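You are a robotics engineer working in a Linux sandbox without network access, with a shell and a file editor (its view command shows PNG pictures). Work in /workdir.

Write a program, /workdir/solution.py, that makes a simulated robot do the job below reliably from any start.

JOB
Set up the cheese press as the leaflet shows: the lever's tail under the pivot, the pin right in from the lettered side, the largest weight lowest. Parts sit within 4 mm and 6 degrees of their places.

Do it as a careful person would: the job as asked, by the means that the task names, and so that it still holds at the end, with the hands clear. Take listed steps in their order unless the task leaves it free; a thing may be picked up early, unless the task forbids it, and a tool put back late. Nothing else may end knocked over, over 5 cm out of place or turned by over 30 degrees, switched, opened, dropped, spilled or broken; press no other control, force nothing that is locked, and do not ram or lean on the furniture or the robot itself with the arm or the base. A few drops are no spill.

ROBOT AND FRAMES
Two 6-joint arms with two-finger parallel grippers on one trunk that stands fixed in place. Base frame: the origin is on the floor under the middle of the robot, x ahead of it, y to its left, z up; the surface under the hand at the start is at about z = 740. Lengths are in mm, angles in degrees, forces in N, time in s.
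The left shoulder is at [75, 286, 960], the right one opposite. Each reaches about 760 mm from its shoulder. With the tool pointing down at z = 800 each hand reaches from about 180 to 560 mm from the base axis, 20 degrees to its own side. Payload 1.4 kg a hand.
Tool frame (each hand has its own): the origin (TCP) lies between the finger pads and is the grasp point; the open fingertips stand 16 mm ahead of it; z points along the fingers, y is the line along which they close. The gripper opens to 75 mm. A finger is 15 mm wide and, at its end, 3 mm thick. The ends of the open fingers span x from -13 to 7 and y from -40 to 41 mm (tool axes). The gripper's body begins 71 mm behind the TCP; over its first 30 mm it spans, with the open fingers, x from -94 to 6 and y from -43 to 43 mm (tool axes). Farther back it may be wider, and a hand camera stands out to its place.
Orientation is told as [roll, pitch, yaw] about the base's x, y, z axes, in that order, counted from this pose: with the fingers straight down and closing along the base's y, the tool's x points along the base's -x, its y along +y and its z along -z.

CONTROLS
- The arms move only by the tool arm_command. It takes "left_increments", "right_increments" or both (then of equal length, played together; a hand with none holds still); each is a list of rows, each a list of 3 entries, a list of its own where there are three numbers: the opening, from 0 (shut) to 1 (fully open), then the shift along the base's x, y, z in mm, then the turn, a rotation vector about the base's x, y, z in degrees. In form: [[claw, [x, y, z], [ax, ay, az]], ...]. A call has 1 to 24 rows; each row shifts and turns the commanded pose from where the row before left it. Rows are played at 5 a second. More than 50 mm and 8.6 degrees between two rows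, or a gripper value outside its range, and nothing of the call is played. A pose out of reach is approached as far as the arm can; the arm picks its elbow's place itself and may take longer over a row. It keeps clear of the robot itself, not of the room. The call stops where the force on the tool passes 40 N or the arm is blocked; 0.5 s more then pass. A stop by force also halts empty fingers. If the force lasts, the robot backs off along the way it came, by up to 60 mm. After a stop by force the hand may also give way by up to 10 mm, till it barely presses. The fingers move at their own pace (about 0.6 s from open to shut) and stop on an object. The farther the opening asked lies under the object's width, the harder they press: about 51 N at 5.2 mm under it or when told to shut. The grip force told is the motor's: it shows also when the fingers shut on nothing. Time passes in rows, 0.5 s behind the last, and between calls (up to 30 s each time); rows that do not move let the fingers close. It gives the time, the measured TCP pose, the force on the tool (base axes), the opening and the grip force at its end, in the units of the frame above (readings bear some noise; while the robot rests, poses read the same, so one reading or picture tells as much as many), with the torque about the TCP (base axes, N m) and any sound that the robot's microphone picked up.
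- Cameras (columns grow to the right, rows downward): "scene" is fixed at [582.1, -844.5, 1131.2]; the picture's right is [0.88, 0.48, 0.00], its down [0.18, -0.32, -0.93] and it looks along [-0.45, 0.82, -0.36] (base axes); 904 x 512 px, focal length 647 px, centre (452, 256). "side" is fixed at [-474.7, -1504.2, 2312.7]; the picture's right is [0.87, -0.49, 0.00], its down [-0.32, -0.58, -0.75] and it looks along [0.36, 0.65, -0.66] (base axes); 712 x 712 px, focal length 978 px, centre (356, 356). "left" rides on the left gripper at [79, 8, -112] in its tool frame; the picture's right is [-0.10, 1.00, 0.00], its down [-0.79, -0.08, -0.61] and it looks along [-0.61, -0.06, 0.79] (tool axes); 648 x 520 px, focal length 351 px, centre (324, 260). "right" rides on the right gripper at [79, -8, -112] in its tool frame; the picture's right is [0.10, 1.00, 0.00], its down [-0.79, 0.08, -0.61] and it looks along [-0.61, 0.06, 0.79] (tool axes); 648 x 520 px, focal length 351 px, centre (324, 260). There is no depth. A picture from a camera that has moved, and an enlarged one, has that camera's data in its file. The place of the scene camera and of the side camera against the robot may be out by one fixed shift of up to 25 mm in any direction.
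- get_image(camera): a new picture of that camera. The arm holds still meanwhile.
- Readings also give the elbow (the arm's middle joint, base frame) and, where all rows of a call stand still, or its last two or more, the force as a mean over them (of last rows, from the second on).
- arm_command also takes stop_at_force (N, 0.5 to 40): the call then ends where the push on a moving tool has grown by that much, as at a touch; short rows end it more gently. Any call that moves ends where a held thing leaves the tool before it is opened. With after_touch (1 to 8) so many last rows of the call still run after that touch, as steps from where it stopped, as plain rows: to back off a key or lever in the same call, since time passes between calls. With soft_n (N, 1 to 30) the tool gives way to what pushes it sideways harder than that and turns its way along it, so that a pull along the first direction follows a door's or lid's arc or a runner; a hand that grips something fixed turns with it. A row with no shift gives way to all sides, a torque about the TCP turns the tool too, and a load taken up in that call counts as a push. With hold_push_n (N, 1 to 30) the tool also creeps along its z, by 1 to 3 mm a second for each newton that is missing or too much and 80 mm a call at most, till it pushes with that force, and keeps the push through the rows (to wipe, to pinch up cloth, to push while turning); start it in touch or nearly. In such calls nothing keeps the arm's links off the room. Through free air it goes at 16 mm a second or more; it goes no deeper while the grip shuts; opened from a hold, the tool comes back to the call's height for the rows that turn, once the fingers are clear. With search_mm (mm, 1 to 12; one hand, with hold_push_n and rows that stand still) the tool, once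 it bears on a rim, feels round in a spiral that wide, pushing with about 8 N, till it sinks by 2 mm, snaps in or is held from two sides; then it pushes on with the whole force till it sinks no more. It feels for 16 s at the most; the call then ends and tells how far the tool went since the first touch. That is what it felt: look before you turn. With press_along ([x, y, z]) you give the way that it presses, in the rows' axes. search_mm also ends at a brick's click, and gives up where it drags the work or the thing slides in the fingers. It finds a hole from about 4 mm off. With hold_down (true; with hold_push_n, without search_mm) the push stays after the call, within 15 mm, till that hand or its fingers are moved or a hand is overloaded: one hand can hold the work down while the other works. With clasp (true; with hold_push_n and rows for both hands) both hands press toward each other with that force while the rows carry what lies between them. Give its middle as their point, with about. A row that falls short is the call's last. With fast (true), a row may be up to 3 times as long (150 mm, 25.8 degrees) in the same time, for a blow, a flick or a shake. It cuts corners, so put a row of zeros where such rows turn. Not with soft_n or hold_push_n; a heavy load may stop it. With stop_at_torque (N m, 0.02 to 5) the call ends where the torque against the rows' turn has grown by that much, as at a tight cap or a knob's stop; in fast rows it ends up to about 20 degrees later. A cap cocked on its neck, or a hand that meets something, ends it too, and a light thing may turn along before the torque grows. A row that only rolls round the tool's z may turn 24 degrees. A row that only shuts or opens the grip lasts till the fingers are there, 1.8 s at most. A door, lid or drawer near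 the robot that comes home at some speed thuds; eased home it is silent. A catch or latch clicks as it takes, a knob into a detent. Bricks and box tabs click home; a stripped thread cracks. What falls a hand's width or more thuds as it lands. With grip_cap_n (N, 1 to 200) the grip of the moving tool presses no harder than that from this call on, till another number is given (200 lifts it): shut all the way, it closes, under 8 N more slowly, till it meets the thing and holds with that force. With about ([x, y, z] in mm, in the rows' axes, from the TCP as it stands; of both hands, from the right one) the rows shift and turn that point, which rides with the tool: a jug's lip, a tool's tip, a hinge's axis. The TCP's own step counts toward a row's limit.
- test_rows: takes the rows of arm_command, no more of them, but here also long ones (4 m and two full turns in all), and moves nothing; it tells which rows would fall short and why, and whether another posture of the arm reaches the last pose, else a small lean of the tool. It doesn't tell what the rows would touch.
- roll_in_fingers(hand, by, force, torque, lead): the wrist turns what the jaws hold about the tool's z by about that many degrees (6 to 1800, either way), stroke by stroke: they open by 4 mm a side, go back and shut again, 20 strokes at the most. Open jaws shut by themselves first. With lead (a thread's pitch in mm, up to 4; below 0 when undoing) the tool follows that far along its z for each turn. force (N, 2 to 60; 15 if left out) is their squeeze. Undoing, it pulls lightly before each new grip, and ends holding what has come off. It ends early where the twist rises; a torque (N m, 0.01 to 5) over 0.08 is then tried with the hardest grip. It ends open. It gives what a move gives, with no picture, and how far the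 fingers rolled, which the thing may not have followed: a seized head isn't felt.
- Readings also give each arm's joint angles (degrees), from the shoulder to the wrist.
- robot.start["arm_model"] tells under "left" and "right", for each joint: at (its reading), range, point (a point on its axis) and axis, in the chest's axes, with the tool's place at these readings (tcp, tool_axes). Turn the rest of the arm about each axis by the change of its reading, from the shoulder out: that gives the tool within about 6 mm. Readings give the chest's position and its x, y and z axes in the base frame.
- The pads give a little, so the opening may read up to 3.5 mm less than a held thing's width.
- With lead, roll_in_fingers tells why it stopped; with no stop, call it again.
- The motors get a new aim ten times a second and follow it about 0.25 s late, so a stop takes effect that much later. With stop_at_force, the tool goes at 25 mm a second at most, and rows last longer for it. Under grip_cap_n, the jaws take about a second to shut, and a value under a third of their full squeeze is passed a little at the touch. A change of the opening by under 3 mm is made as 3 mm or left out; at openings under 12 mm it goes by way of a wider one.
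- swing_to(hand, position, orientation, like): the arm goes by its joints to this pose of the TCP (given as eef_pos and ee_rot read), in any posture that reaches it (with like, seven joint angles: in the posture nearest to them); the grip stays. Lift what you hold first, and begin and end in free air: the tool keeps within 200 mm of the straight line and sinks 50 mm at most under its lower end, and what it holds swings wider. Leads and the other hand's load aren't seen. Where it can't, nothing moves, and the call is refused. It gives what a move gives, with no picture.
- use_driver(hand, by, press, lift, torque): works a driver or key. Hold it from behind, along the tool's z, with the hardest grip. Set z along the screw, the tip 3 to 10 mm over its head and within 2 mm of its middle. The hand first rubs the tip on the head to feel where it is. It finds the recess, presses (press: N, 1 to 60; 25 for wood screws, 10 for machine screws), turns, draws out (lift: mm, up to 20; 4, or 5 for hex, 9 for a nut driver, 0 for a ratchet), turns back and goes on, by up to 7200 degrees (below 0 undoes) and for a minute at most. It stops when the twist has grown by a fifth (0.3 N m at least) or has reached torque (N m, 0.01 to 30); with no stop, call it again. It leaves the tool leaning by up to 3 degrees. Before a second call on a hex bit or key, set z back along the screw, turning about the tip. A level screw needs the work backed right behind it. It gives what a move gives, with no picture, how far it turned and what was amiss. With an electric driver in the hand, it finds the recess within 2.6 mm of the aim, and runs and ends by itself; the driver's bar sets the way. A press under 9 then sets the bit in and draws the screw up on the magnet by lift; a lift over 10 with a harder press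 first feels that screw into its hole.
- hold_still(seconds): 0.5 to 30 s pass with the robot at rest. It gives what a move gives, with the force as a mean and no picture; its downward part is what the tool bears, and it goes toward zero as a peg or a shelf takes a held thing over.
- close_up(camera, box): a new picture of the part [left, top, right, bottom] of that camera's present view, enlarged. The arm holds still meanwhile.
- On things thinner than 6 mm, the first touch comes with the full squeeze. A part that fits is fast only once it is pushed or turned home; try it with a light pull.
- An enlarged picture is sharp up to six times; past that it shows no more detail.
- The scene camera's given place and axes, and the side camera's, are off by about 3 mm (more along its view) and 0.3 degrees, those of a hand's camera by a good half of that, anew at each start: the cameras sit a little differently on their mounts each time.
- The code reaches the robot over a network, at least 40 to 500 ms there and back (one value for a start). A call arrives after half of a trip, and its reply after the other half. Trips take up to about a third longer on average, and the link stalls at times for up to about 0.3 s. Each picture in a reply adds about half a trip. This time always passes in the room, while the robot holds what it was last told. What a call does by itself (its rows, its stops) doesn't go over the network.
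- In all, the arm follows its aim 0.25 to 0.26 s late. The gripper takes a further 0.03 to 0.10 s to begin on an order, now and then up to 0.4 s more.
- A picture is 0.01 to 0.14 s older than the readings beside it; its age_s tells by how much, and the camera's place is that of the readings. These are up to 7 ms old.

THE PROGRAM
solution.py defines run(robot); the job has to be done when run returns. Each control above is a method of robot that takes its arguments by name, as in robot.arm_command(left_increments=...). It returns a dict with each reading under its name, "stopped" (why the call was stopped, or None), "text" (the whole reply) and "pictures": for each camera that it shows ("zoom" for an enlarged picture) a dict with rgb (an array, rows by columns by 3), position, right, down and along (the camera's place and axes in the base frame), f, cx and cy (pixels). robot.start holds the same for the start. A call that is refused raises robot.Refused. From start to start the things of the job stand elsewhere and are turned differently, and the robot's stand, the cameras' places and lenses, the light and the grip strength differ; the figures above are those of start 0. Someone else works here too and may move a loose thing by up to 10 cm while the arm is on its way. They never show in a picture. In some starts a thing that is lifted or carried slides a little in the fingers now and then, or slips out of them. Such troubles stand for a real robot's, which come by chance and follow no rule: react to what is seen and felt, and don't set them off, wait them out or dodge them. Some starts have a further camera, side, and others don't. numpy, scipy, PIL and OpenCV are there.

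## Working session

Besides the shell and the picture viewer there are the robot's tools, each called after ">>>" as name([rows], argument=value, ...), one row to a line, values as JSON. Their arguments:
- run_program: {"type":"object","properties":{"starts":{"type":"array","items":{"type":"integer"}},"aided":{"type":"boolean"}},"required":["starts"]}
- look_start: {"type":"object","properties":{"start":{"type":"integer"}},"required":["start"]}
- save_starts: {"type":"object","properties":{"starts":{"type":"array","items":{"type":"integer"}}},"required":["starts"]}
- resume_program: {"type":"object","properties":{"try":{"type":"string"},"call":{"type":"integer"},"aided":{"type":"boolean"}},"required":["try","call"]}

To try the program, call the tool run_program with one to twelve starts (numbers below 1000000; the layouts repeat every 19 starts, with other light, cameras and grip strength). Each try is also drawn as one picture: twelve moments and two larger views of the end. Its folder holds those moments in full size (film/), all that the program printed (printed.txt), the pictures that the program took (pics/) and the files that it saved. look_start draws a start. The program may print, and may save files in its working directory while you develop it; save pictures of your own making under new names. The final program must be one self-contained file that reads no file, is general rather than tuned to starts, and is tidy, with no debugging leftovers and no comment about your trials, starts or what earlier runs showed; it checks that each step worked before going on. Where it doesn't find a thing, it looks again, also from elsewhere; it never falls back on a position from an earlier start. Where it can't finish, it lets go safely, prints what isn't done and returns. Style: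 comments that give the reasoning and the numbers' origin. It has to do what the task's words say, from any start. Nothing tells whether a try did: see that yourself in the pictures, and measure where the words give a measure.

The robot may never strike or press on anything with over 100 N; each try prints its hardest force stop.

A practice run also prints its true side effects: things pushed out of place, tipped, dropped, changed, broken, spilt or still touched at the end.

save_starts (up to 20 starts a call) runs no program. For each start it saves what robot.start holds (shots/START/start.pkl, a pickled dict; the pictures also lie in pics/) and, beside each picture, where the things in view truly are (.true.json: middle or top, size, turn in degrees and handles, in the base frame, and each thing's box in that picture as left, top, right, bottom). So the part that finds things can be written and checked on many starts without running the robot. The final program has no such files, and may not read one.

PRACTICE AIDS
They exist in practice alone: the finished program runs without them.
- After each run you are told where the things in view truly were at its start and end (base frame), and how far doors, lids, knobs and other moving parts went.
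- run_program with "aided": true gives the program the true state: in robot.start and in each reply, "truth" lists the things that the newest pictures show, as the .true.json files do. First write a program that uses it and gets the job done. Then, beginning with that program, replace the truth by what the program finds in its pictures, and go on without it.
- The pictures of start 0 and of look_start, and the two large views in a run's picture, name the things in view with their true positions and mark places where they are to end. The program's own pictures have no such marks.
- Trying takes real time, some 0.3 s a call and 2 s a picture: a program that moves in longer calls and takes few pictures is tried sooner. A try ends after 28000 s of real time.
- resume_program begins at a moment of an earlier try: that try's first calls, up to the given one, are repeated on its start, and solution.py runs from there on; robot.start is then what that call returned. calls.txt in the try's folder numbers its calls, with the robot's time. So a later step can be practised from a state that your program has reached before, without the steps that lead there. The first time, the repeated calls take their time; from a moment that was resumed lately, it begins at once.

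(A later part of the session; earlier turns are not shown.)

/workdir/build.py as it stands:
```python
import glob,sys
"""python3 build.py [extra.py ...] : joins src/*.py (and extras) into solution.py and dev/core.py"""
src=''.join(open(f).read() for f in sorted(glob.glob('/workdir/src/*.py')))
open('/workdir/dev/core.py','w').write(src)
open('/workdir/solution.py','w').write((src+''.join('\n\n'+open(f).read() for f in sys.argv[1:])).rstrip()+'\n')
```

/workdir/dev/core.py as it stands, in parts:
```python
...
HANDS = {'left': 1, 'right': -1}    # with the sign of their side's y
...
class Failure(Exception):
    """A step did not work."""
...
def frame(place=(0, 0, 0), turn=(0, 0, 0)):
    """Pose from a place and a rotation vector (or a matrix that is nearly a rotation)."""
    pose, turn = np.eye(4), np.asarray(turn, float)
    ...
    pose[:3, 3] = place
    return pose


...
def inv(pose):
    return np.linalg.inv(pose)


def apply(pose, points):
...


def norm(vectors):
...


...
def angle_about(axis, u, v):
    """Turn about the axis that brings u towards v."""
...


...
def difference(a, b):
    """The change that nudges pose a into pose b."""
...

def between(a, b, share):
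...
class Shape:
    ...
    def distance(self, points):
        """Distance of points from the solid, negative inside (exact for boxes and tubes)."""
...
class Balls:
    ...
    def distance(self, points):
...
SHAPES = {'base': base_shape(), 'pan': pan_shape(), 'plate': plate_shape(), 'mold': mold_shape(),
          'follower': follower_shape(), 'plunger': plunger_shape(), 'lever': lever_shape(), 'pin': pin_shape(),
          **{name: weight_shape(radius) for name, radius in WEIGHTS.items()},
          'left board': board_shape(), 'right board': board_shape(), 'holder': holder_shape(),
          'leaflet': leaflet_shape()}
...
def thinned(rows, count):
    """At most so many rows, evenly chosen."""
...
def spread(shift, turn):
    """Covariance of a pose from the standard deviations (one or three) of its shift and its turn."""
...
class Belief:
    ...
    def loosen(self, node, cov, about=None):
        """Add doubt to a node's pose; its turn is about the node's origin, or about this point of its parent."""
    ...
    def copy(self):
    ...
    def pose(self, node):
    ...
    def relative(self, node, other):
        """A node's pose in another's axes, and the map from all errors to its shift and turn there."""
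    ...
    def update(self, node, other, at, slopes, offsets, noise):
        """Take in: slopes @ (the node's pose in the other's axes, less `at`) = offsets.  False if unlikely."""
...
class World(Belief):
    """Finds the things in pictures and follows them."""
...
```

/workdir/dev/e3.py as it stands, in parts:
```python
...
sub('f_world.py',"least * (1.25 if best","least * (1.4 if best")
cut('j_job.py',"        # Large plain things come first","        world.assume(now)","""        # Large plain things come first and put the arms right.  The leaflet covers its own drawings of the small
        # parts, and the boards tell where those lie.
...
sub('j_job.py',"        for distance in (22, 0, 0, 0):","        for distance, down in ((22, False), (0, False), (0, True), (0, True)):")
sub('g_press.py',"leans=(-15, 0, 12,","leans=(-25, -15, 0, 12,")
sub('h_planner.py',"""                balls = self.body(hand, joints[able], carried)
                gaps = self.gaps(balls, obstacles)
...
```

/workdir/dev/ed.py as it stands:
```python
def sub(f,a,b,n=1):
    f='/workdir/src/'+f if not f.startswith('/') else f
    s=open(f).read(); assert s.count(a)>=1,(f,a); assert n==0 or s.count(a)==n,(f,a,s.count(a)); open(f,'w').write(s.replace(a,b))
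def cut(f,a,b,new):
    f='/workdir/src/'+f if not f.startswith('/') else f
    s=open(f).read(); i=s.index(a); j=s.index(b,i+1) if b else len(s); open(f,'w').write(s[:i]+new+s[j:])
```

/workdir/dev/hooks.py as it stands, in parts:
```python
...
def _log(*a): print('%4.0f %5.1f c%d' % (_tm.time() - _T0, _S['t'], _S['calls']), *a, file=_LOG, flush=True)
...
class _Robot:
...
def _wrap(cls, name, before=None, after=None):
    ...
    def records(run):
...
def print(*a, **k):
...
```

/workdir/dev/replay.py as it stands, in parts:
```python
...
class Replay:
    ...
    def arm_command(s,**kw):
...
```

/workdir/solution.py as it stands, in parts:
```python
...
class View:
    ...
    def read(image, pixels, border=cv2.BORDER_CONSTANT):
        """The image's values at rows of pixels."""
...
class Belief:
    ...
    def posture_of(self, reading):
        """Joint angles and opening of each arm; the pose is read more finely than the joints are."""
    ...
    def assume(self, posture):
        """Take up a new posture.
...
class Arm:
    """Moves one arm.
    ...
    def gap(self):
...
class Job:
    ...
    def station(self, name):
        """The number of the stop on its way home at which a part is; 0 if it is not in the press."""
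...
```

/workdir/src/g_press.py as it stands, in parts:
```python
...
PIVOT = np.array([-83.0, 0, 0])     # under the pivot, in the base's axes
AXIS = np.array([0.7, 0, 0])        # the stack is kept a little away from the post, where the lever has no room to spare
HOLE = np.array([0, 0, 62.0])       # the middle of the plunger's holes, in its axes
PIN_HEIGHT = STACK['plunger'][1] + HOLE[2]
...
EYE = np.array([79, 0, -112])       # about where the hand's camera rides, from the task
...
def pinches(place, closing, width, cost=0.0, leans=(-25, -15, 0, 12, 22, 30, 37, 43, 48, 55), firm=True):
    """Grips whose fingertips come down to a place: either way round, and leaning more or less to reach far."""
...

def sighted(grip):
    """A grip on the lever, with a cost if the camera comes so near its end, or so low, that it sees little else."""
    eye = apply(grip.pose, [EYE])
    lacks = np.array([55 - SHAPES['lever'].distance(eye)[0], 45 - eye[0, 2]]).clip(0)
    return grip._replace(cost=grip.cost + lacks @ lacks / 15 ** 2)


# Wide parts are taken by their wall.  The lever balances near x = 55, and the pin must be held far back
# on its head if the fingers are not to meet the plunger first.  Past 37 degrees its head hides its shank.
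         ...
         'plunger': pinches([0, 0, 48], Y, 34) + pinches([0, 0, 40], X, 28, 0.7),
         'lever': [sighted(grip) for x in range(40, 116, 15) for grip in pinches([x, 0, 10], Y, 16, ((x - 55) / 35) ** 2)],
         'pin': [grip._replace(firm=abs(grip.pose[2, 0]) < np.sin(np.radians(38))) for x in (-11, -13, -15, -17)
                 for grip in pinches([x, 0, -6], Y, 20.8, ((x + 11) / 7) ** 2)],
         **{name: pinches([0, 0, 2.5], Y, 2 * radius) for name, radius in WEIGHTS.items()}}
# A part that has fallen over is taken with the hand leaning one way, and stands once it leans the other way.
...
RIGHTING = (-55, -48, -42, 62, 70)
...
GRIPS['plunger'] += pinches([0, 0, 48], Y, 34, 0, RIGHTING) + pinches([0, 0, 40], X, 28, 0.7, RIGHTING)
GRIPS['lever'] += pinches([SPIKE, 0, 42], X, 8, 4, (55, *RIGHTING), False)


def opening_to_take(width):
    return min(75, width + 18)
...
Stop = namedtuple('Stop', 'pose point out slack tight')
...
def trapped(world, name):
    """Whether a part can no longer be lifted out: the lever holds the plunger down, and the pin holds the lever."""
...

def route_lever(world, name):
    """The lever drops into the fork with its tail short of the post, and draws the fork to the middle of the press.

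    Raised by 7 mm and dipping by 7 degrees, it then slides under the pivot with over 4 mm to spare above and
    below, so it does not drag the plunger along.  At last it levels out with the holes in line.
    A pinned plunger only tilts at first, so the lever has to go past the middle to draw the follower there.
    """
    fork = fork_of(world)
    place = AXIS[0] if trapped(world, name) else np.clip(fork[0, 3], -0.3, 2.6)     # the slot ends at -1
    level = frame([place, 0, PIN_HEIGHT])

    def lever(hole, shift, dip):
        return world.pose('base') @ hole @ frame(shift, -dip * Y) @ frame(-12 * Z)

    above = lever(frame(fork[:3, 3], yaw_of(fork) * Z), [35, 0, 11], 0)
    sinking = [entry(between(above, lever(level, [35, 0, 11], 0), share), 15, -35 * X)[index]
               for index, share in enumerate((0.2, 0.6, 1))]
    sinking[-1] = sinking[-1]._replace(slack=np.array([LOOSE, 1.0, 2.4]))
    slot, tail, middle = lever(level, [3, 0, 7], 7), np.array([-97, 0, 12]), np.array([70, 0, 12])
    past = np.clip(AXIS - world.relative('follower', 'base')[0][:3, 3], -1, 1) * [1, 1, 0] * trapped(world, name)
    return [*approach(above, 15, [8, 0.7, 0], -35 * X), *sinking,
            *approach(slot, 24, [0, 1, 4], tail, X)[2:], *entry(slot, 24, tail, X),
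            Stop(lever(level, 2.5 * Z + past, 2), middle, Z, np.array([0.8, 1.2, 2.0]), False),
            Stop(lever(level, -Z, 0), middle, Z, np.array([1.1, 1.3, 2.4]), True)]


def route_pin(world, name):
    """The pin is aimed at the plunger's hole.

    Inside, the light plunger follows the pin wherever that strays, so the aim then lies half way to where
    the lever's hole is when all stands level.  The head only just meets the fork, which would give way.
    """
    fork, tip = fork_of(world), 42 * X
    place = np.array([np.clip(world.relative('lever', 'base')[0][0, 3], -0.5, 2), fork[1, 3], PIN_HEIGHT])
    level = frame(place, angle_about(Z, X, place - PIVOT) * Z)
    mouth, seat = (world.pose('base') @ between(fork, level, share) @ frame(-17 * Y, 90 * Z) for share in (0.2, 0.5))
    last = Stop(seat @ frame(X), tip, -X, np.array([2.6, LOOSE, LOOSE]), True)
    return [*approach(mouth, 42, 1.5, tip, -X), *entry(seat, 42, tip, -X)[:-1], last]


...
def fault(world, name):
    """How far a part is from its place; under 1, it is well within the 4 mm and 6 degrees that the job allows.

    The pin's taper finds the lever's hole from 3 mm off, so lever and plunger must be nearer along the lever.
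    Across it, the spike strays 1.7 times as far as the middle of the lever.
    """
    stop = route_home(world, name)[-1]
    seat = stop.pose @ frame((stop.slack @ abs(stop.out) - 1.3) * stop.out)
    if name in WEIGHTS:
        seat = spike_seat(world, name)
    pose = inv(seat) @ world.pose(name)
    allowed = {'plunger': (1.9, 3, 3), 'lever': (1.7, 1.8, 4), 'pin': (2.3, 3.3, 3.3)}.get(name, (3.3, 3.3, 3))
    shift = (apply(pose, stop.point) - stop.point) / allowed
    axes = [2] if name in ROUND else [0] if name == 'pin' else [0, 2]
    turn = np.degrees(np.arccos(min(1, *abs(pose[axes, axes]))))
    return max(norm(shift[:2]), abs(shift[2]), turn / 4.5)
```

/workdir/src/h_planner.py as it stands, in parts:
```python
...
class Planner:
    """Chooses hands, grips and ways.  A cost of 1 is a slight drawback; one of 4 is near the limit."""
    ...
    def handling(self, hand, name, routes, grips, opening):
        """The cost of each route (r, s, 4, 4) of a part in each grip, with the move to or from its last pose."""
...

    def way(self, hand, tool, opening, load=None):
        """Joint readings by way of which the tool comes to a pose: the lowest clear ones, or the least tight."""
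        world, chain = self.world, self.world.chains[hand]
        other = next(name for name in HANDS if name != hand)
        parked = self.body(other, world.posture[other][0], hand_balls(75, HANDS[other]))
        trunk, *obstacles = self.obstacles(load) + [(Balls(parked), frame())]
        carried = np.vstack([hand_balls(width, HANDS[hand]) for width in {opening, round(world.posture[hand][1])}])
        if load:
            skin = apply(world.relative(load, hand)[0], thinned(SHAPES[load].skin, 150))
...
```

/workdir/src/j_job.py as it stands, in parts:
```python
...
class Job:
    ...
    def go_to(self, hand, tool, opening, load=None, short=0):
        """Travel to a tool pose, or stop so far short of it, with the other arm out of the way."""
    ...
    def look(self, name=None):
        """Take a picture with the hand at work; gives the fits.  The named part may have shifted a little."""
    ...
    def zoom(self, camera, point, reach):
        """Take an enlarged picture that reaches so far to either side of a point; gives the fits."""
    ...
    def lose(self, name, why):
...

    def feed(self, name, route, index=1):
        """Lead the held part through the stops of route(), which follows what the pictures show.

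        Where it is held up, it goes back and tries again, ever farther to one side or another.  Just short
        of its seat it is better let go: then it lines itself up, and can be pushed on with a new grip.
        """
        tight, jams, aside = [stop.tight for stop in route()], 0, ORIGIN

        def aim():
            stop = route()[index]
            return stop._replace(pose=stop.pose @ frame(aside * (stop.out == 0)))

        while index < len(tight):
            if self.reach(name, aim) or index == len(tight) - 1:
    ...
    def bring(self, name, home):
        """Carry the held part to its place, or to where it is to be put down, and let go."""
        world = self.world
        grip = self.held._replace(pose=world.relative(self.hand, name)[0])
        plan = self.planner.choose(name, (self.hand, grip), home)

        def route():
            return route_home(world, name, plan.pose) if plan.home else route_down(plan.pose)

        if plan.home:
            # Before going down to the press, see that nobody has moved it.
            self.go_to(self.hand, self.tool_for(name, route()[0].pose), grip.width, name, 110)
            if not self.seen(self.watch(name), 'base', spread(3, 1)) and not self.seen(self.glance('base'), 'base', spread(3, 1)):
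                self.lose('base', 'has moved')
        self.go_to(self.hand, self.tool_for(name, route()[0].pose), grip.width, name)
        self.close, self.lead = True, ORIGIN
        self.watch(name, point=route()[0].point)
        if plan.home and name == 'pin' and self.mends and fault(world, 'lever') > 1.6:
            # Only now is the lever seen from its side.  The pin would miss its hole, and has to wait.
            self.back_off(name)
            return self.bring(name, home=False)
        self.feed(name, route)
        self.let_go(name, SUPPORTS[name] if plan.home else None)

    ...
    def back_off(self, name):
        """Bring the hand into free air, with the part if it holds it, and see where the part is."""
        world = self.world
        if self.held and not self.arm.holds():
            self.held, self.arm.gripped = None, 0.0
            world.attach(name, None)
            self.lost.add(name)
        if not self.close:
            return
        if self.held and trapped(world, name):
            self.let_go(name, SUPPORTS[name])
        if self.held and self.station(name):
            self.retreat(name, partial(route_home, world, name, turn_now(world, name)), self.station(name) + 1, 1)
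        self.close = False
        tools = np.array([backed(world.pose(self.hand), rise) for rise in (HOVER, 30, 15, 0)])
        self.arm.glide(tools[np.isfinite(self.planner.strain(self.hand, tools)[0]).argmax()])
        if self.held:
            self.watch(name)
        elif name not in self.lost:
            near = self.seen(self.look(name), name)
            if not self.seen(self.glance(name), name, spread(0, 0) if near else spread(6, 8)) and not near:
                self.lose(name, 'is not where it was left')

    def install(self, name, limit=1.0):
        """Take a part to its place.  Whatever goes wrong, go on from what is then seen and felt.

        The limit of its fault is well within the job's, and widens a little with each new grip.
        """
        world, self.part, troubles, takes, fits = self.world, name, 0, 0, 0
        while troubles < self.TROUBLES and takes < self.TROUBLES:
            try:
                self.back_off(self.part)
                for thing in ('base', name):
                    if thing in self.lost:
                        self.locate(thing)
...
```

```bash
cd /workdir/dev; cat > e4.py <<'EOF'
from ed import *
cut('g_press.py',"def sighted(","# Wide parts are taken",'''def sighted(name, grips, height):
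    """The grips, with a cost where the camera comes so near the part, or so low, that it sees it badly."""
    eyes = np.array([apply(grip.pose, EYE) for grip in grips])
    lacks = np.c_[55 - SHAPES[name].distance(eyes), height - eyes[:, 2]].clip(0)
    return [grip._replace(cost=grip.cost + lack @ lack / 15 ** 2) for grip, lack in zip(grips, lacks)]


''')
cut('g_press.py',"         'lever': [sighted(","         **{name: pinches([0, 0, 2.5]","""         'lever': [grip for x in range(40, 116, 15)
                   for grip in sighted('lever', pinches([x, 0, 10], Y, 16, ((x - 55) / 35) ** 2), 45)],
         'pin': [grip._replace(firm=abs(grip.pose[2, 0]) < np.sin(np.radians(38))) for x in (-11, -13, -15, -17)
                 for grip in sighted('pin', pinches([x, 0, -6], Y, 20.8, ((x + 11) / 7) ** 2), 72)],
""")
sub('g_press.py',"""(55, *RIGHTING), False)
""","""(55, *RIGHTING), False)
# Poses of the tool, in the base's axes, from which its camera looks across the pin at the pin's head.
VANTAGES = pinches([0, -17, PIN_HEIGHT + 65], Y, 20) + pinches([0, -17, PIN_HEIGHT + 65], X, 20, 1, (-15, 0, 12, 22))
""")
sub('g_press.py',"""AXIS = np.array([0.7, 0, 0])        # the stack is kept a little away from the post, where the lever has no room to spare
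""","""AXIS = np.array([1.0, 0, 0])        # the stack is kept a little away from the post, to which the lever pushes it
""")
sub('g_press.py',"place = AXIS[0] if trapped(world, name) else","place = 0.7 * AXIS[0] if trapped(world, name) else")
sub('g_press.py',"""    past = np.clip(AXIS - world.relative('follower', 'base')[0][:3, 3], -1, 1) * [1, 1, 0] * trapped(world, name)
""","""    past = np.clip(1.5 * (AXIS - world.relative('follower', 'base')[0][:3, 3]), [-1, -2, 0], [3.5, 2, 0])
    past = level @ swung(past * trapped(world, name))
""")
sub('g_press.py',"Stop(lever(level, 2.5 * Z + past, 2), middle","Stop(lever(past, 2.5 * Z, 2), middle")
sub('g_press.py',"""    level = frame(place, angle_about(Z, X, place - PIVOT) * Z)
    mouth, seat = (world.pose('base') @ between(fork, level, share)""","""    mouth, seat = (world.pose('base') @ between(fork, swung(place), share)""")
sub('g_press.py',"def route_lever(",'''def swung(place):
    """The pose of the lever's hole at this place, with the tail in its slot."""
    return frame(place, angle_about(Z, X, place - PIVOT) * Z)


def route_lever(''')
sub('g_press.py',"""    Across it, the spike strays 1.7 times as far as the middle of the lever.
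""","""    Across it, the spike strays 1.7 times as far as the middle of the lever.  A pinned lever answers for the
    stack too, which nothing else can move any more.
""")
sub('g_press.py',"'pin': (2.3, 3.3, 3.3)}","'pin': (1.8, 3.3, 3.3)}")
sub('g_press.py',"""    return max(norm(shift[:2]), abs(shift[2]), turn / 4.5)""","""    stack = 1.45 * fault(world, 'follower') if name == 'lever' and trapped(world, name) else 0
    return max(norm(shift[:2]), abs(shift[2]), turn / 4.5, stack)""")
sub('h_planner.py',"    def way(self,",'''    def vantage(self, busy):
        """A hand, rather the busy one, and a pose of its tool from which to look across the pin; None without one."""
        base = self.world.pose('base')
        options = [(cost + grip.cost + (hand != busy), hand, base @ grip.pose) for hand in HANDS
                   for cost, grip in zip(self.handling(hand, 'base', base[None, None], VANTAGES, opening_to_take)[0], VANTAGES)]
        cost, *choice = min(options, key=lambda option: option[0])
        return choice if np.isfinite(cost) else None

    def way(self,''')
sub('j_job.py',"""        def aim():
            stop = route()[index]
""","""        def aim():
            stop, *onward = route()[index:]
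            if onward and self.cramped(name, [stop, *onward]):
                raise Failure(f'the {name} has slid in the fingers')
""")
sub('j_job.py',"    def feed(self,",'''    def cramped(self, name, stops):
        """Whether the part has slid so far in the fingers that the hand would strike something at these stops."""
        grip = self.held._replace(pose=self.world.relative(self.hand, name)[0])
        if norm(difference(self.held.pose, grip.pose)) < 5:
            return False
        poses = thinned(np.array([stop.pose for stop in stops]), 4)
        return np.isinf(self.planner.handling(self.hand, name, poses[None], [grip], opening_to_leave)).any()

    def feed(self,''')
sub('j_job.py',"        grip = self.held._replace(pose=world.relative(self.hand, name)[0])\n        plan","        self.held = grip = self.held._replace(pose=world.relative(self.hand, name)[0])\n        plan")
sub('j_job.py',"""                self.lose(name, 'is not where it was left')
""","""                self.lose(name, 'is not where it was left')
            if name == 'pin' and trapped(world, 'lever'):
                self.gauge_pin()

    def gauge_pin(self):
        \"\"\"How deep the pin sits shows only from across it, which is not how the hand that brought it sees it.\"\"\"
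        vantage = self.planner.vantage(self.hand)
        if vantage:
            self.go_to(*vantage, 38)
            self.world.loosen('pin', spread(2.5 * Y, 0))
            self.look()
            self.zoom(self.hand, self.world.pose('pin')[:3, 3], 50)
""")
EOF
PYTHONPATH=. python3 e4.py; cd ..; python3 build.py dev/hooks.py; cd dev; export OMP_NUM_THREADS=1; python3 t68.py pin 023_start12 023_start4 023_start15 023_start7 | cut -c1-150; cat > t72.py <<'EOF'
from t68 import *
for run in sys.argv[1:]:
    R=records(run); S=[r for r in R if r[0]=='state']; st=[r for r in S if r[2]['parent'].get('pin')=='plunger']
    w=World(R[0][1]); vars(w).update(copy.deepcopy(st[1][2])); p=Planner(w)
    out=[]
    for busy in HANDS:
        v=p.vantage(busy)
        if v: 
            eye=apply(inv(w.pose('base'))@v[1],EYE)-[0,-17,PIN_HEIGHT]; out.append('%s->%s eye %s'%(busy[0],v[0][0],eye))
        else: out.append('none')
    print(run,out,'faults',[round(fault(w,n),2) for n in ('pin','lever','follower')],flush=True)
EOF
python3 t72.py 023_start12 023_start4 023_start15 023_start7 023_start10 023_start2 022_start3 022_start11
```

```text
023_start12 [526.1  99.4] -87
   l --13/30:0.0+0.7 --15/22:0.3+0.6 --15/30:0.0+1.0 --17/22:0.1+1.0 --11/30:0.6+0.6 --17/30:0.0+1.4 --13/22:1.8+0.4 --13/37:0.0+2.8 --11/37:0.2+2.7 -
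   r --13/30:2.0+0.7 --15/22:2.1+0.6 --15/30:2.0+1.0 --17/22:2.0+1.0 --11/30:2.6+0.6 --17/30:2.0+1.4 --13/22:3.0+0.4 --13/37:1.0+2.8 --11/37:1.2+2.7 -
023_start4 [488.9 -53.1] 176
   l --15/22:1.1+0.6 --13/30:1.1+0.7 --15/30:1.0+1.0 --17/22:1.0+1.0 --17/30:1.0+1.4 --13/22:2.0+0.4 --11/30:2.2+0.6 +-13/-25:2.5+0.5 +-11/-25:2.6+0.4
   r +-15/22:1.8+0.6 +-13/12:2.4+0.2 +-17/22:1.5+1.0 +-15/12:2.4+0.4 +-11/12:3.0+0.1 +-17/12:2.4+0.8 +-11/-0:3.3+0.0 +-13/-0:3.3+0.1 +-17/30:2.1+1.4 +
023_start15 [528.4 -62.4] -89
   l --15/30:1.0+1.0 --17/30:1.0+1.4 --13/30:1.8+0.7 --15/22:2.4+0.6 --13/22:2.7+0.4 --17/22:2.2+1.0 --11/30:3.0+0.6 --13/37:1.0+2.8 --15/37:1.0+3.0 -
   r --15/30:0.0+1.0 --17/22:0.0+1.0 --13/30:0.5+0.7 --17/30:0.0+1.4 --15/22:0.8+0.6 --13/22:1.8+0.4 --17/12:1.6+0.8 --11/30:1.9+0.6 --13/37:0.0+2.8 -
023_start7 [356.5 -14.8] -91
   l --15/30:0.0+1.0 --17/22:0.0+1.0 --17/30:0.0+1.4 --13/30:0.7+0.7 --15/22:1.1+0.6 --17/12:1.8+0.8 --11/30:2.1+0.6 --13/37:0.0+2.8 --13/22:2.6+0.4 -
   r --15/30:0.0+1.0 --13/30:0.3+0.7 --17/22:0.0+1.0 --15/22:0.6+0.6 --17/30:0.0+1.4 --11/30:1.4+0.6 --17/12:1.2+0.8 --13/22:2.0+0.4 --13/37:0.0+2.8 -
023_start12 ['l->l eye [-145.6    0.    77.9]', 'r->l eye [-145.6    0.    77.9]'] faults [np.float64(0.72), np.float64(0.91), np.float64(0.16)]
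023_start4 ['l->l eye [144.1  -0.   95.7]', 'r->r eye [141.8   0.  108.2]'] faults [np.float64(1.7), np.float64(5.27), np.float64(1.29)]
023_start15 ['l->r eye [144.1   0.   95.7]', 'r->r eye [144.1   0.   95.7]'] faults [np.float64(0.63), np.float64(1.17), np.float64(0.81)]
023_start7 ['l->l eye [-120.4   -0.   155.9]', 'r->r eye [120.4  -0.  155.9]'] faults [np.float64(0.5), np.float64(2.15), np.float64(0.27)]
023_start10 ['l->l eye [-120.4    0.   155.9]', 'r->r eye [-120.4    0.   155.9]'] faults [np.float64(0.59), np.float64(0.6), np.float64(0.41)]
023_start2 ['l->l eye [-144.1    0.    95.7]', 'r->l eye [-144.1    0.    95.7]'] faults [np.float64(0.47), np.float64(3.53), np.float64(0.95)]
022_start3 ['l->r eye [-120.4    0.   155.9]', 'r->r eye [-120.4    0.   155.9]'] faults [np.float64(0.76), np.float64(2.61), np.float64(0.44)]
022_start11 ['l->r eye [120.4   0.  155.9]', 'r->r eye [120.4   0.  155.9]'] faults [np.float64(0.24), np.float64(0.46), np.float64(0.24)]
```

```bash
cd /workdir/dev; cat > drops.py <<'EOF'

# ---- dev only: let parts fall during their first lift, to practise the recovery
_DROPS = ['plunger', 'lever', 'pin']; _RND = np.random.default_rng()
def _arm_drop(s, name):
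    if s.held and s.close and name in _DROPS and not s.station(name) and not trapped(s.world, name): _DROPS.remove(name); _S['drop'] = name
_wrap(Job, 'back_off', _arm_drop, None)
_send = Arm.send
def _send_drop(s, steps, **o):
    name = _S.pop('drop', None)
    if not name: return _send(s, steps, **o)
    steps = np.array(steps); h = _RND.uniform(22, 44); k = int(np.searchsorted(np.cumsum(steps[:, 2]), h)) + 1
    rows = [[0, st[:3].tolist(), st[3:].tolist()] for st in steps[:k]]
    side = _RND.normal(size=3) * [3, 3, 0]
    rows += [[min(1, (s.gripped + 7) / 75), side.tolist(), [0, 0, 0]]] * 2 + [[min(1, (s.gripped + 7) / 75), [0, 0, 0], [0, 0, 0]]] * 2 + [[0, [0, 0, 0], [0, 0, 0]]] * 3
    rep = s.robot.arm_command(**{s.hand + '_increments': rows[:24]}); s.world.assume(s.world.posture_of(rep))
    _log('DROPPED', name, 'at %.0f' % h, 'gap', s.gap(), rep['stopped'])
    raise Failure('dev drop')
Arm.send = _send_drop
_LIMIT, _SECONDS = 300, 6000
EOF
cd ..; python3 build.py dev/hooks.py dev/drops.py; python3 -c "import ast;ast.parse(open('solution.py').read())"; tail -22 solution.py | head -5; cp -r src src_bak10
```

```text
    if str(a[0]).startswith(('Not done', 'The cheese', 'CRASH', '[')): _print(*a)



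# ---- dev only: let parts fall during their first lift, to practise the recovery
```

>>> run_program(starts=[25,28,37,22,24,27,30,31], aided=true)

```text
start 25: the program ran to its end; ended at 1570 s after 815 calls; force stops 0; side effects: none; picture: runs/024_start25/film.png
truly, at the start (base frame, mm): cheese press base middle [437.0, 53.0, 832.0], turned -169.0 degrees; whey pan middle [369.0, 321.0, 759.0], turned -71.0 degrees; draining plate middle [523.0, 290.0, 760.0], turned 1.0 degrees; cheese mold middle [370.0, -210.0, 784.0], turned -90.0 degrees; curd follower middle [484.0, -188.0, 768.0], turned -111.0 degrees; forked plunger middle [570.0, -205.0, 788.0], turned -90.0 degrees; press lever middle [426.0, 454.0, 787.0], turned 5.0 degrees; plunger pin middle [357.0, -317.0, 759.0], turned -90.0 degrees; large iron weight middle [435.0, -317.0, 757.0], turned -90.0 degrees; medium iron weight middle [505.0, -317.0, 757.0], turned -90.0 degrees; small iron weight middle [594.0, -329.0, 757.0], turned -177.0 degrees; cheese press parts board middle [455.0, -255.0, 752.0], turned -90.0 degrees; cheese press parts board middle [434.0, 369.0, 749.0], turned -85.0 degrees
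truly, at the end (base frame, mm): cheese press base middle [437.0, 53.0, 832.0], turned -169.0 degrees; whey pan middle [487.0, 62.0, 771.0], turned -76.0 degrees; draining plate middle [488.0, 61.0, 776.0], turned 58.0 degrees; cheese mold middle [489.0, 61.0, 805.0], turned -68.0 degrees; curd follower middle [488.0, 61.0, 833.0], turned -27.0 degrees; forked plunger middle [488.0, 61.0, 865.0], turned -169.0 degrees; press lever middle [437.0, 52.0, 913.0], turned -169.0 degrees; plunger pin middle [485.0, 67.0, 889.0], turned -170.0 degrees; large iron weight middle [318.0, 30.0, 907.0], turned 41.0 degrees; medium iron weight middle [318.0, 31.0, 921.0], turned -64.0 degrees; small iron weight middle [318.0, 31.0, 935.0], turned -32.0 degrees; cheese press parts board middle [434.0, 369.0, 749.0], turned -85.0 degrees; cheese press parts board middle [455.0, -255.0, 752.0], turned -90.0 degrees; blue t-shirt middle [635.0, -516.0, 768.0], its own corners (two of the hem, then the upper outer ends) [[572.0, -498.0, 742.0], [601.0, -585.0, 742.0], [631.0, -612.0, 741.0], [591.0, -434.0, 741.0]], the middle of its top edge [735.0, -537.0, 742.0], 20% lying open
The cheese press is set up.

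start 28: the program ran to its end; ended at 530 s after 215 calls; force stops 0; side effects: none; picture: runs/024_start28/film.png
truly, at the start (base frame, mm): cheese press base middle [430.0, -44.0, 832.0], turned -87.0 degrees; whey pan middle [322.0, 238.0, 759.0], turned -91.0 degrees; draining plate middle [477.0, 236.0, 760.0], turned -91.0 degrees; cheese mold middle [320.0, -310.0, 784.0], turned -90.0 degrees; curd follower middle [435.0, -305.0, 768.0], turned -90.0 degrees; forked plunger middle [529.0, -335.0, 788.0], turned 19.0 degrees; press lever middle [398.0, 352.0, 787.0], turned -1.0 degrees; plunger pin middle [307.0, -417.0, 759.0], turned -90.0 degrees; large iron weight middle [385.0, -417.0, 757.0], turned -90.0 degrees; medium iron weight middle [457.0, -404.0, 757.0], turned 77.0 degrees; small iron weight middle [528.0, -413.0, 757.0], turned -94.0 degrees; cheese press parts board middle [398.0, 267.0, 749.0], turned -91.0 degrees; cheese press parts board middle [405.0, -355.0, 752.0], turned -90.0 degrees; cheese press leaflet middle [684.0, -80.0, 873.0], turned -95.0 degrees
truly, at the end (base frame, mm): cheese press base middle [430.0, -44.0, 832.0], turned -87.0 degrees; whey pan middle [427.0, 4.0, 771.0], turned -57.0 degrees; draining plate middle [426.0, 4.0, 776.0], turned 170.0 degrees; cheese mold middle [427.0, 5.0, 805.0], turned 50.0 degrees; curd follower middle [427.0, 5.0, 834.0], turned -71.0 degrees; forked plunger middle [602.0, -345.0, 757.0], turned -129.0 degrees; press lever middle [398.0, 352.0, 787.0], turned -1.0 degrees; plunger pin middle [307.0, -417.0, 759.0], turned -90.0 degrees; large iron weight middle [385.0, -417.0, 757.0], turned -90.0 degrees; medium iron weight middle [457.0, -404.0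, 757.0], turned 77.0 degrees; small iron weight middle [528.0, -413.0, 757.0], turned -94.0 degrees; cheese press parts board middle [405.0, -355.0, 752.0], turned -90.0 degrees; cheese press parts board middle [398.0, 267.0, 749.0], turned -91.0 degrees; blue t-shirt middle [585.0, -616.0, 768.0], its own corners (two of the hem, then the upper outer ends) [[522.0, -598.0, 742.0], [551.0, -685.0, 742.0], [581.0, -712.0, 741.0], [541.0, -533.0, 741.0]], the middle of its top edge [685.0, -637.0, 742.0], 20% lying open
Not done: plunger, lever, pin, large weight, medium weight, small weight

start 37: the program ran to its end; ended at 1235 s after 672 calls; force stops 0; side effects: none; picture: runs/024_start37/film.png
truly, at the start (base frame, mm): cheese press base middle [344.0, 97.0, 832.0], turned -100.0 degrees; whey pan middle [250.0, 365.0, 759.0], turned 1.0 degrees; draining plate middle [410.0, 364.0, 760.0], turned 14.0 degrees; cheese mold middle [270.0, -160.0, 784.0], turned -90.0 degrees; curd follower middle [385.0, -155.0, 768.0], turned -90.0 degrees; forked plunger middle [479.0, -211.0, 788.0], turned 149.0 degrees; press lever middle [354.0, 490.0, 787.0], turned 0.0 degrees; plunger pin middle [257.0, -267.0, 759.0], turned -90.0 degrees; large iron weight middle [335.0, -267.0, 757.0], turned -90.0 degrees; medium iron weight middle [433.0, -282.0, 757.0], turned 105.0 degrees; small iron weight middle [496.0, -273.0, 757.0], turned -88.0 degrees; cheese press parts board middle [355.0, 405.0, 749.0], turned -90.0 degrees; cheese press parts board middle [355.0, -205.0, 752.0], turned -90.0 degrees; cheese press leaflet middle [638.0, 65.0, 873.0], turned -86.0 degrees
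truly, at the end (base frame, mm): cheese press base middle [344.0, 97.0, 832.0], turned -100.0 degrees; whey pan middle [352.0, 147.0, 771.0], turned -38.0 degrees; draining plate middle [353.0, 148.0, 776.0], turned -73.0 degrees; cheese mold middle [353.0, 149.0, 805.0], turned 178.0 degrees; curd follower middle [353.0, 149.0, 833.0], turned -37.0 degrees; forked plunger middle [353.0, 148.0, 865.0], turned -99.0 degrees; press lever middle [344.0, 98.0, 913.0], turned -99.0 degrees; plunger pin middle [346.0, 148.0, 889.0], turned -100.0 degrees; large iron weight middle [325.0, -21.0, 907.0], turned -158.0 degrees; medium iron weight middle [325.0, -21.0, 921.0], turned -173.0 degrees; small iron weight middle [324.0, -22.0, 935.0], turned -111.0 degrees; cheese press parts board middle [355.0, 405.0, 749.0], turned -90.0 degrees; cheese press parts board middle [355.0, -205.0, 752.0], turned -90.0 degrees; blue t-shirt middle [535.0, -466.0, 768.0], its own corners (two of the hem, then the upper outer ends) [[472.0, -448.0, 742.0], [501.0, -535.0, 742.0], [531.0, -562.0, 741.0], [491.0, -384.0, 741.0]], the middle of its top edge [635.0, -487.0, 742.0], 20% lying open
The cheese press is set up.

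start 22: the program ran to its end; ended at 1108 s after 684 calls; force stops 0; side effects: none; picture: runs/024_start22/film.png
truly, at the start (base frame, mm): cheese press base middle [491.0, -71.0, 832.0], turned -5.0 degrees; whey pan middle [386.0, 211.0, 759.0], turned -57.0 degrees; draining plate middle [551.0, 215.0, 760.0], turned -90.0 degrees; cheese mold middle [403.0, -307.0, 784.0], turned -177.0 degrees; curd follower middle [535.0, -305.0, 768.0], turned -90.0 degrees; forked plunger middle [620.0, -305.0, 788.0], turned -90.0 degrees; press lever middle [471.0, 331.0, 787.0], turned 0.0 degrees; plunger pin middle [407.0, -417.0, 759.0], turned -90.0 degrees; large iron weight middle [485.0, -417.0, 757.0], turned -90.0 degrees; medium iron weight middle [555.0, -417.0, 757.0], turned -90.0 degrees; small iron weight middle [632.0, -361.0, 757.0], turned 32.0 degrees; cheese press parts board middle [471.0, 246.0, 749.0], turned -90.0 degrees; cheese press parts board middle [505.0, -355.0, 752.0], turned -90.0 degrees
truly, at the end (base frame, mm): cheese press base middle [491.0, -71.0, 832.0], turned -5.0 degrees; whey pan middle [441.0, -67.0, 771.0], turned -123.0 degrees; draining plate middle [442.0, -67.0, 776.0], turned -143.0 degrees; cheese mold middle [442.0, -66.0, 805.0], turned -81.0 degrees; curd follower middle [442.0, -66.0, 834.0], turned 131.0 degrees; forked plunger middle [442.0, -66.0, 865.0], turned -4.0 degrees; press lever middle [491.0, -71.0, 913.0], turned -5.0 degrees; plunger pin middle [442.0, -73.0, 889.0], turned -9.0 degrees; large iron weight middle [611.0, -81.0, 907.0], turned -112.0 degrees; medium iron weight middle [611.0, -82.0, 921.0], turned -140.0 degrees; small iron weight middle [611.0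, -82.0, 935.0], turned 10.0 degrees; cheese press parts board middle [505.0, -355.0, 752.0], turned -90.0 degrees; cheese press parts board middle [471.0, 246.0, 749.0], turned -90.0 degrees
The cheese press is set up.

start 24: the program ran to its end; ended at 1213 s after 654 calls; force stops 0; side effects: none; picture: runs/024_start24/film.png
truly, at the start (base frame, mm): cheese press base middle [446.0, 40.0, 832.0], turned -1.0 degrees; whey pan middle [371.0, 383.0, 759.0], turned -93.0 degrees; draining plate middle [504.0, 275.0, 757.0], turned 174.0 degrees; cheese mold middle [325.0, -166.0, 784.0], turned -12.0 degrees; curd follower middle [485.0, -155.0, 768.0], turned -90.0 degrees; forked plunger middle [570.0, -155.0, 788.0], turned -90.0 degrees; press lever middle [451.0, 494.0, 787.0], turned -3.0 degrees; plunger pin middle [357.0, -267.0, 759.0], turned -90.0 degrees; large iron weight middle [435.0, -267.0, 757.0], turned -90.0 degrees; medium iron weight middle [505.0, -267.0, 757.0], turned -90.0 degrees; small iron weight middle [584.0, -277.0, 757.0], turned -49.0 degrees; cheese press parts board middle [448.0, 409.0, 749.0], turned -93.0 degrees; cheese press parts board middle [455.0, -205.0, 752.0], turned -90.0 degrees; blue t-shirt middle [635.0, -466.0, 768.0], its own corners (two of the hem, then the upper outer ends) [[572.0, -448.0, 742.0], [601.0, -535.0, 742.0], [631.0, -562.0, 741.0], [591.0, -383.0, 741.0]], the middle of its top edge [735.0, -487.0, 742.0], 20% lying open
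truly, at the end (base frame, mm): cheese press base middle [446.0, 40.0, 832.0], turned -1.0 degrees; whey pan middle [396.0, 40.0, 771.0], turned 39.0 degrees; draining plate middle [396.0, 40.0, 776.0], turned 128.0 degrees; cheese mold middle [396.0, 40.0, 805.0], turned 37.0 degrees; curd follower middle [396.0, 39.0, 833.0], turned -73.0 degrees; forked plunger middle [396.0, 39.0, 865.0], turned -1.0 degrees; press lever middle [446.0, 39.0, 913.0], turned -1.0 degrees; plunger pin middle [397.0, 34.0, 889.0], turned -1.0 degrees; large iron weight middle [568.0, 38.0, 907.0], turned -91.0 degrees; medium iron weight middle [567.0, 37.0, 921.0], turned -135.0 degrees; small iron weight middle [568.0, 38.0, 935.0], turned -65.0 degrees; cheese press parts board middle [448.0, 409.0, 749.0], turned -93.0 degrees; cheese press parts board middle [455.0, -205.0, 752.0], turned -90.0 degrees; blue t-shirt middle [635.0, -466.0, 768.0], its own corners (two of the hem, then the upper outer ends) [[572.0, -448.0, 742.0], [601.0, -535.0, 742.0], [631.0, -562.0, 741.0], [591.0, -383.0, 741.0]], the middle of its top edge [735.0, -487.0, 742.0], 20% lying open
The cheese press is set up.

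start 27: the program ran to its end; ended at 1109 s after 564 calls; force stops 0; side effects: none; picture: runs/024_start27/film.png
truly, at the start (base frame, mm): cheese press base middle [384.0, -50.0, 832.0], turned -90.0 degrees; whey pan middle [267.0, 232.0, 759.0], turned -85.0 degrees; draining plate middle [422.0, 245.0, 760.0], turned -85.0 degrees; cheese mold middle [238.0, -304.0, 784.0], turned -137.0 degrees; curd follower middle [385.0, -305.0, 768.0], turned -90.0 degrees; forked plunger middle [482.0, -355.0, 788.0], turned -55.0 degrees; press lever middle [332.0, 353.0, 787.0], turned 5.0 degrees; plunger pin middle [257.0, -417.0, 759.0], turned -90.0 degrees; large iron weight middle [335.0, -417.0, 757.0], turned -90.0 degrees; medium iron weight middle [405.0, -417.0, 757.0], turned -90.0 degrees; small iron weight middle [478.0, -432.0, 757.0], turned 165.0 degrees; cheese press parts board middle [355.0, -355.0, 752.0], turned -90.0 degrees; cheese press parts board middle [340.0, 268.0, 749.0], turned -85.0 degrees; cheese press leaflet middle [629.0, -38.0, 873.0], turned -93.0 degrees
truly, at the end (base frame, mm): cheese press base middle [384.0, -50.0, 832.0], turned -90.0 degrees; whey pan middle [384.0, -1.0, 771.0], turned 102.0 degrees; draining plate middle [384.0, -1.0, 776.0], turned -36.0 degrees; cheese mold middle [383.0, 0.0, 805.0], turned 157.0 degrees; curd follower middle [384.0, 0.0, 833.0], turned -150.0 degrees; forked plunger middle [384.0, 0.0, 865.0], turned 89.0 degrees; press lever middle [384.0, -50.0, 913.0], turned -90.0 degrees; plunger pin middle [378.0, -1.0, 889.0], turned -89.0 degrees; large iron weight middle [383.0, -171.0, 907.0], turned -105.0 degrees; medium iron weight middle [383.0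, -171.0, 921.0], turned -44.0 degrees; small iron weight middle [383.0, -172.0, 935.0], turned -149.0 degrees; cheese press parts board middle [355.0, -355.0, 752.0], turned -90.0 degrees; cheese press parts board middle [340.0, 268.0, 749.0], turned -85.0 degrees; blue t-shirt middle [535.0, -616.0, 768.0], its own corners (two of the hem, then the upper outer ends) [[472.0, -598.0, 742.0], [501.0, -685.0, 742.0], [531.0, -712.0, 741.0], [491.0, -534.0, 741.0]], the middle of its top edge [635.0, -637.0, 742.0], 20% lying open
The cheese press is set up.

start 30: the program ran to its end; ended at 1487 s after 696 calls; force stops 0; side effects: none; picture: runs/024_start30/film.png
truly, at the start (base frame, mm): cheese press base middle [385.0, -98.0, 832.0], turned -178.0 degrees; whey pan middle [300.0, 162.0, 759.0], turned -18.0 degrees; draining plate middle [457.0, 193.0, 760.0], turned -91.0 degrees; cheese mold middle [296.0, -289.0, 784.0], turned 139.0 degrees; curd follower middle [435.0, -305.0, 768.0], turned -90.0 degrees; forked plunger middle [545.0, -354.0, 788.0], turned 57.0 degrees; press lever middle [377.0, 309.0, 787.0], turned -1.0 degrees; plunger pin middle [307.0, -417.0, 759.0], turned -90.0 degrees; large iron weight middle [385.0, -417.0, 757.0], turned -90.0 degrees; medium iron weight middle [455.0, -417.0, 757.0], turned -90.0 degrees; small iron weight middle [548.0, -417.0, 757.0], turned -93.0 degrees; cheese press parts board middle [377.0, 224.0, 749.0], turned -91.0 degrees; cheese press parts board middle [405.0, -355.0, 752.0], turned -90.0 degrees; cheese press leaflet middle [688.0, -23.0, 873.0], turned -92.0 degrees; blue t-shirt middle [585.0, -616.0, 768.0], its own corners (two of the hem, then the upper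 outer ends) [[522.0, -598.0, 742.0], [551.0, -685.0, 742.0], [581.0, -712.0, 741.0], [541.0, -533.0, 741.0]], the middle of its top edge [685.0, -637.0, 742.0], 20% lying open
truly, at the end (base frame, mm): cheese press base middle [385.0, -98.0, 832.0], turned -178.0 degrees; whey pan middle [435.0, -96.0, 771.0], turned -62.0 degrees; draining plate middle [436.0, -96.0, 776.0], turned -114.0 degrees; cheese mold middle [437.0, -97.0, 805.0], turned -171.0 degrees; curd follower middle [436.0, -96.0, 834.0], turned 108.0 degrees; forked plunger middle [437.0, -96.0, 866.0], turned 3.0 degrees; press lever middle [385.0, -98.0, 914.0], turned -177.0 degrees; plunger pin middle [435.0, -89.0, 889.0], turned 179.0 degrees; large iron weight middle [385.0, -417.0, 757.0], turned -90.0 degrees; medium iron weight middle [455.0, -417.0, 757.0], turned -90.0 degrees; small iron weight middle [548.0, -417.0, 757.0], turned -93.0 degrees; cheese press parts board middle [405.0, -355.0, 752.0], turned -90.0 degrees; cheese press parts board middle [377.0, 224.0, 749.0], turned -91.0 degrees; blue t-shirt middle [585.0, -616.0, 768.0], its own corners (two of the hem, then the upper outer ends) [[522.0, -598.0, 742.0], [551.0, -685.0, 742.0], [581.0, -712.0, 741.0], [541.0, -533.0, 741.0]], the middle of its top edge [685.0, -637.0, 742.0], 20% lying open
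Not done: large weight, medium weight, small weight

start 31: the program ran to its end; ended at 1294 s after 508 calls; force stops 0; side effects: none; picture: runs/024_start31/film.png
truly, at the start (base frame, mm): cheese press base middle [528.0, 50.0, 832.0], turned -87.0 degrees; whey pan middle [416.0, 322.0, 759.0], turned -89.0 degrees; draining plate middle [571.0, 325.0, 760.0], turned -89.0 degrees; cheese mold middle [389.0, -215.0, 784.0], turned 19.0 degrees; curd follower middle [535.0, -205.0, 768.0], turned -90.0 degrees; forked plunger middle [628.0, -234.0, 788.0], turned -104.0 degrees; press lever middle [488.0, 438.0, 787.0], turned 1.0 degrees; plunger pin middle [407.0, -317.0, 759.0], turned -90.0 degrees; large iron weight middle [485.0, -317.0, 757.0], turned -90.0 degrees; medium iron weight middle [555.0, -317.0, 757.0], turned -90.0 degrees; small iron weight middle [615.0, -317.0, 757.0], turned -90.0 degrees; cheese press parts board middle [491.0, 353.0, 749.0], turned -89.0 degrees; cheese press parts board middle [505.0, -255.0, 752.0], turned -90.0 degrees
truly, at the end (base frame, mm): cheese press base middle [528.0, 50.0, 832.0], turned -87.0 degrees; whey pan middle [525.0, 99.0, 771.0], turned -71.0 degrees; draining plate middle [526.0, 100.0, 776.0], turned -118.0 degrees; cheese mold middle [527.0, 100.0, 805.0], turned 104.0 degrees; curd follower middle [526.0, 99.0, 834.0], turned -71.0 degrees; forked plunger middle [526.0, 99.0, 866.0], turned -85.0 degrees; press lever middle [492.0, 415.0, 776.0], turned 1.0 degrees; plunger pin middle [407.0, -317.0, 759.0], turned -90.0 degrees; large iron weight middle [485.0, -317.0, 757.0], turned -90.0 degrees; medium iron weight middle [555.0, -317.0, 757.0], turned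 -90.0 degrees; small iron weight middle [615.0, -317.0, 757.0], turned -90.0 degrees; cheese press parts board middle [491.0, 353.0, 749.0], turned -89.0 degrees; cheese press parts board middle [505.0, -255.0, 752.0], turned -90.0 degrees
Not done: lever, pin, large weight, medium weight, small weight
```

```bash
cd /workdir; ls; wc -l src/*.py; python3 dev/sm.py 024 28 30 31 | cut -c1-260 | head -200
```

```text
build.py
dev
m.png
pics
runs
shots
show_truth.py
solution.py
src
src_bak10
src_bak5
src_bak6
src_bak7
src_bak8
src_bak9
start0
   266 src/a_geometry.py
   174 src/b_models.py
    75 src/c_chain.py
   202 src/d_view.py
   193 src/e_belief.py
   153 src/f_world.py
   235 src/g_press.py
   205 src/h_planner.py
    89 src/i_arm.py
   528 src/j_job.py
  2120 total
024_start28 
  c34 pan f7TTT H[0.9 -0.4 22. ]
  c80 plate fffTT H[1.9 -1.5 26. ]
  c113 mold fffTTT H[0.9 -0.4 31. ]
  c145 follo f5T5 H[0.9 -0.4 76. ]
  ! c182 back_off dev drop
  ! c186 take no hand can reach the plunger and bring it on 
   939 530.1 c215 END
024_start30 
  c39 pan f4TT H[-0. -0.3 22. ]
  c72 plate f5TT H[1. 0.7 26. ]
  ! c99 take the mold is not where it was
  c136 mold f4T4 H[1. -0.3 31. ]
  c173 follo fffT4 H[1. 1.7 76. ]
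  ! c203 take the plunger is not where it was
  ! c240 back_off dev drop
  c242 plung f6T5 H[-0. 0.7 88. ]vv
  c313 lever vfT
  c341 lever fffTbf4TTTfffT4fT H[1. 0.1 137. ]
  c449 *plung T5 H[-1. -0.2 88. ]
  c478 *lever bfT H[1. 0. 137.]vv
  c518 pin vfT
  c546 pin f6TbbfffT6 H[-0.2 -16.3 150. ]
  c625 *lever bfffT5 H[1. -0.9 137. ]
  ! c659 take no hand can reach the large weight and bring it on
  ! c662 back_off the large weight is not where it was left
  ! c669 take no hand can reach the large weight and bring it on 
   2899 1486.1 c696 END
024_start31 
  ! c29 take the pan is not where it was
  c40 pan f6TTT H[0.9 -0.4 22. ]
  c83 plate fffTT H[1.9 -0.5 26. ]
  c116 mold f7T4 H[-0. 0.6 31. ]
  c156 follo f5T8 H[0. 1.6 76. ]
  ! c203 back_off dev drop
  c205 plung f4T6 H[1. 0.6 88. ]v
  ! c289 locate the lever is nowhere to be seen 
   1881 1293.2 c508 END
```

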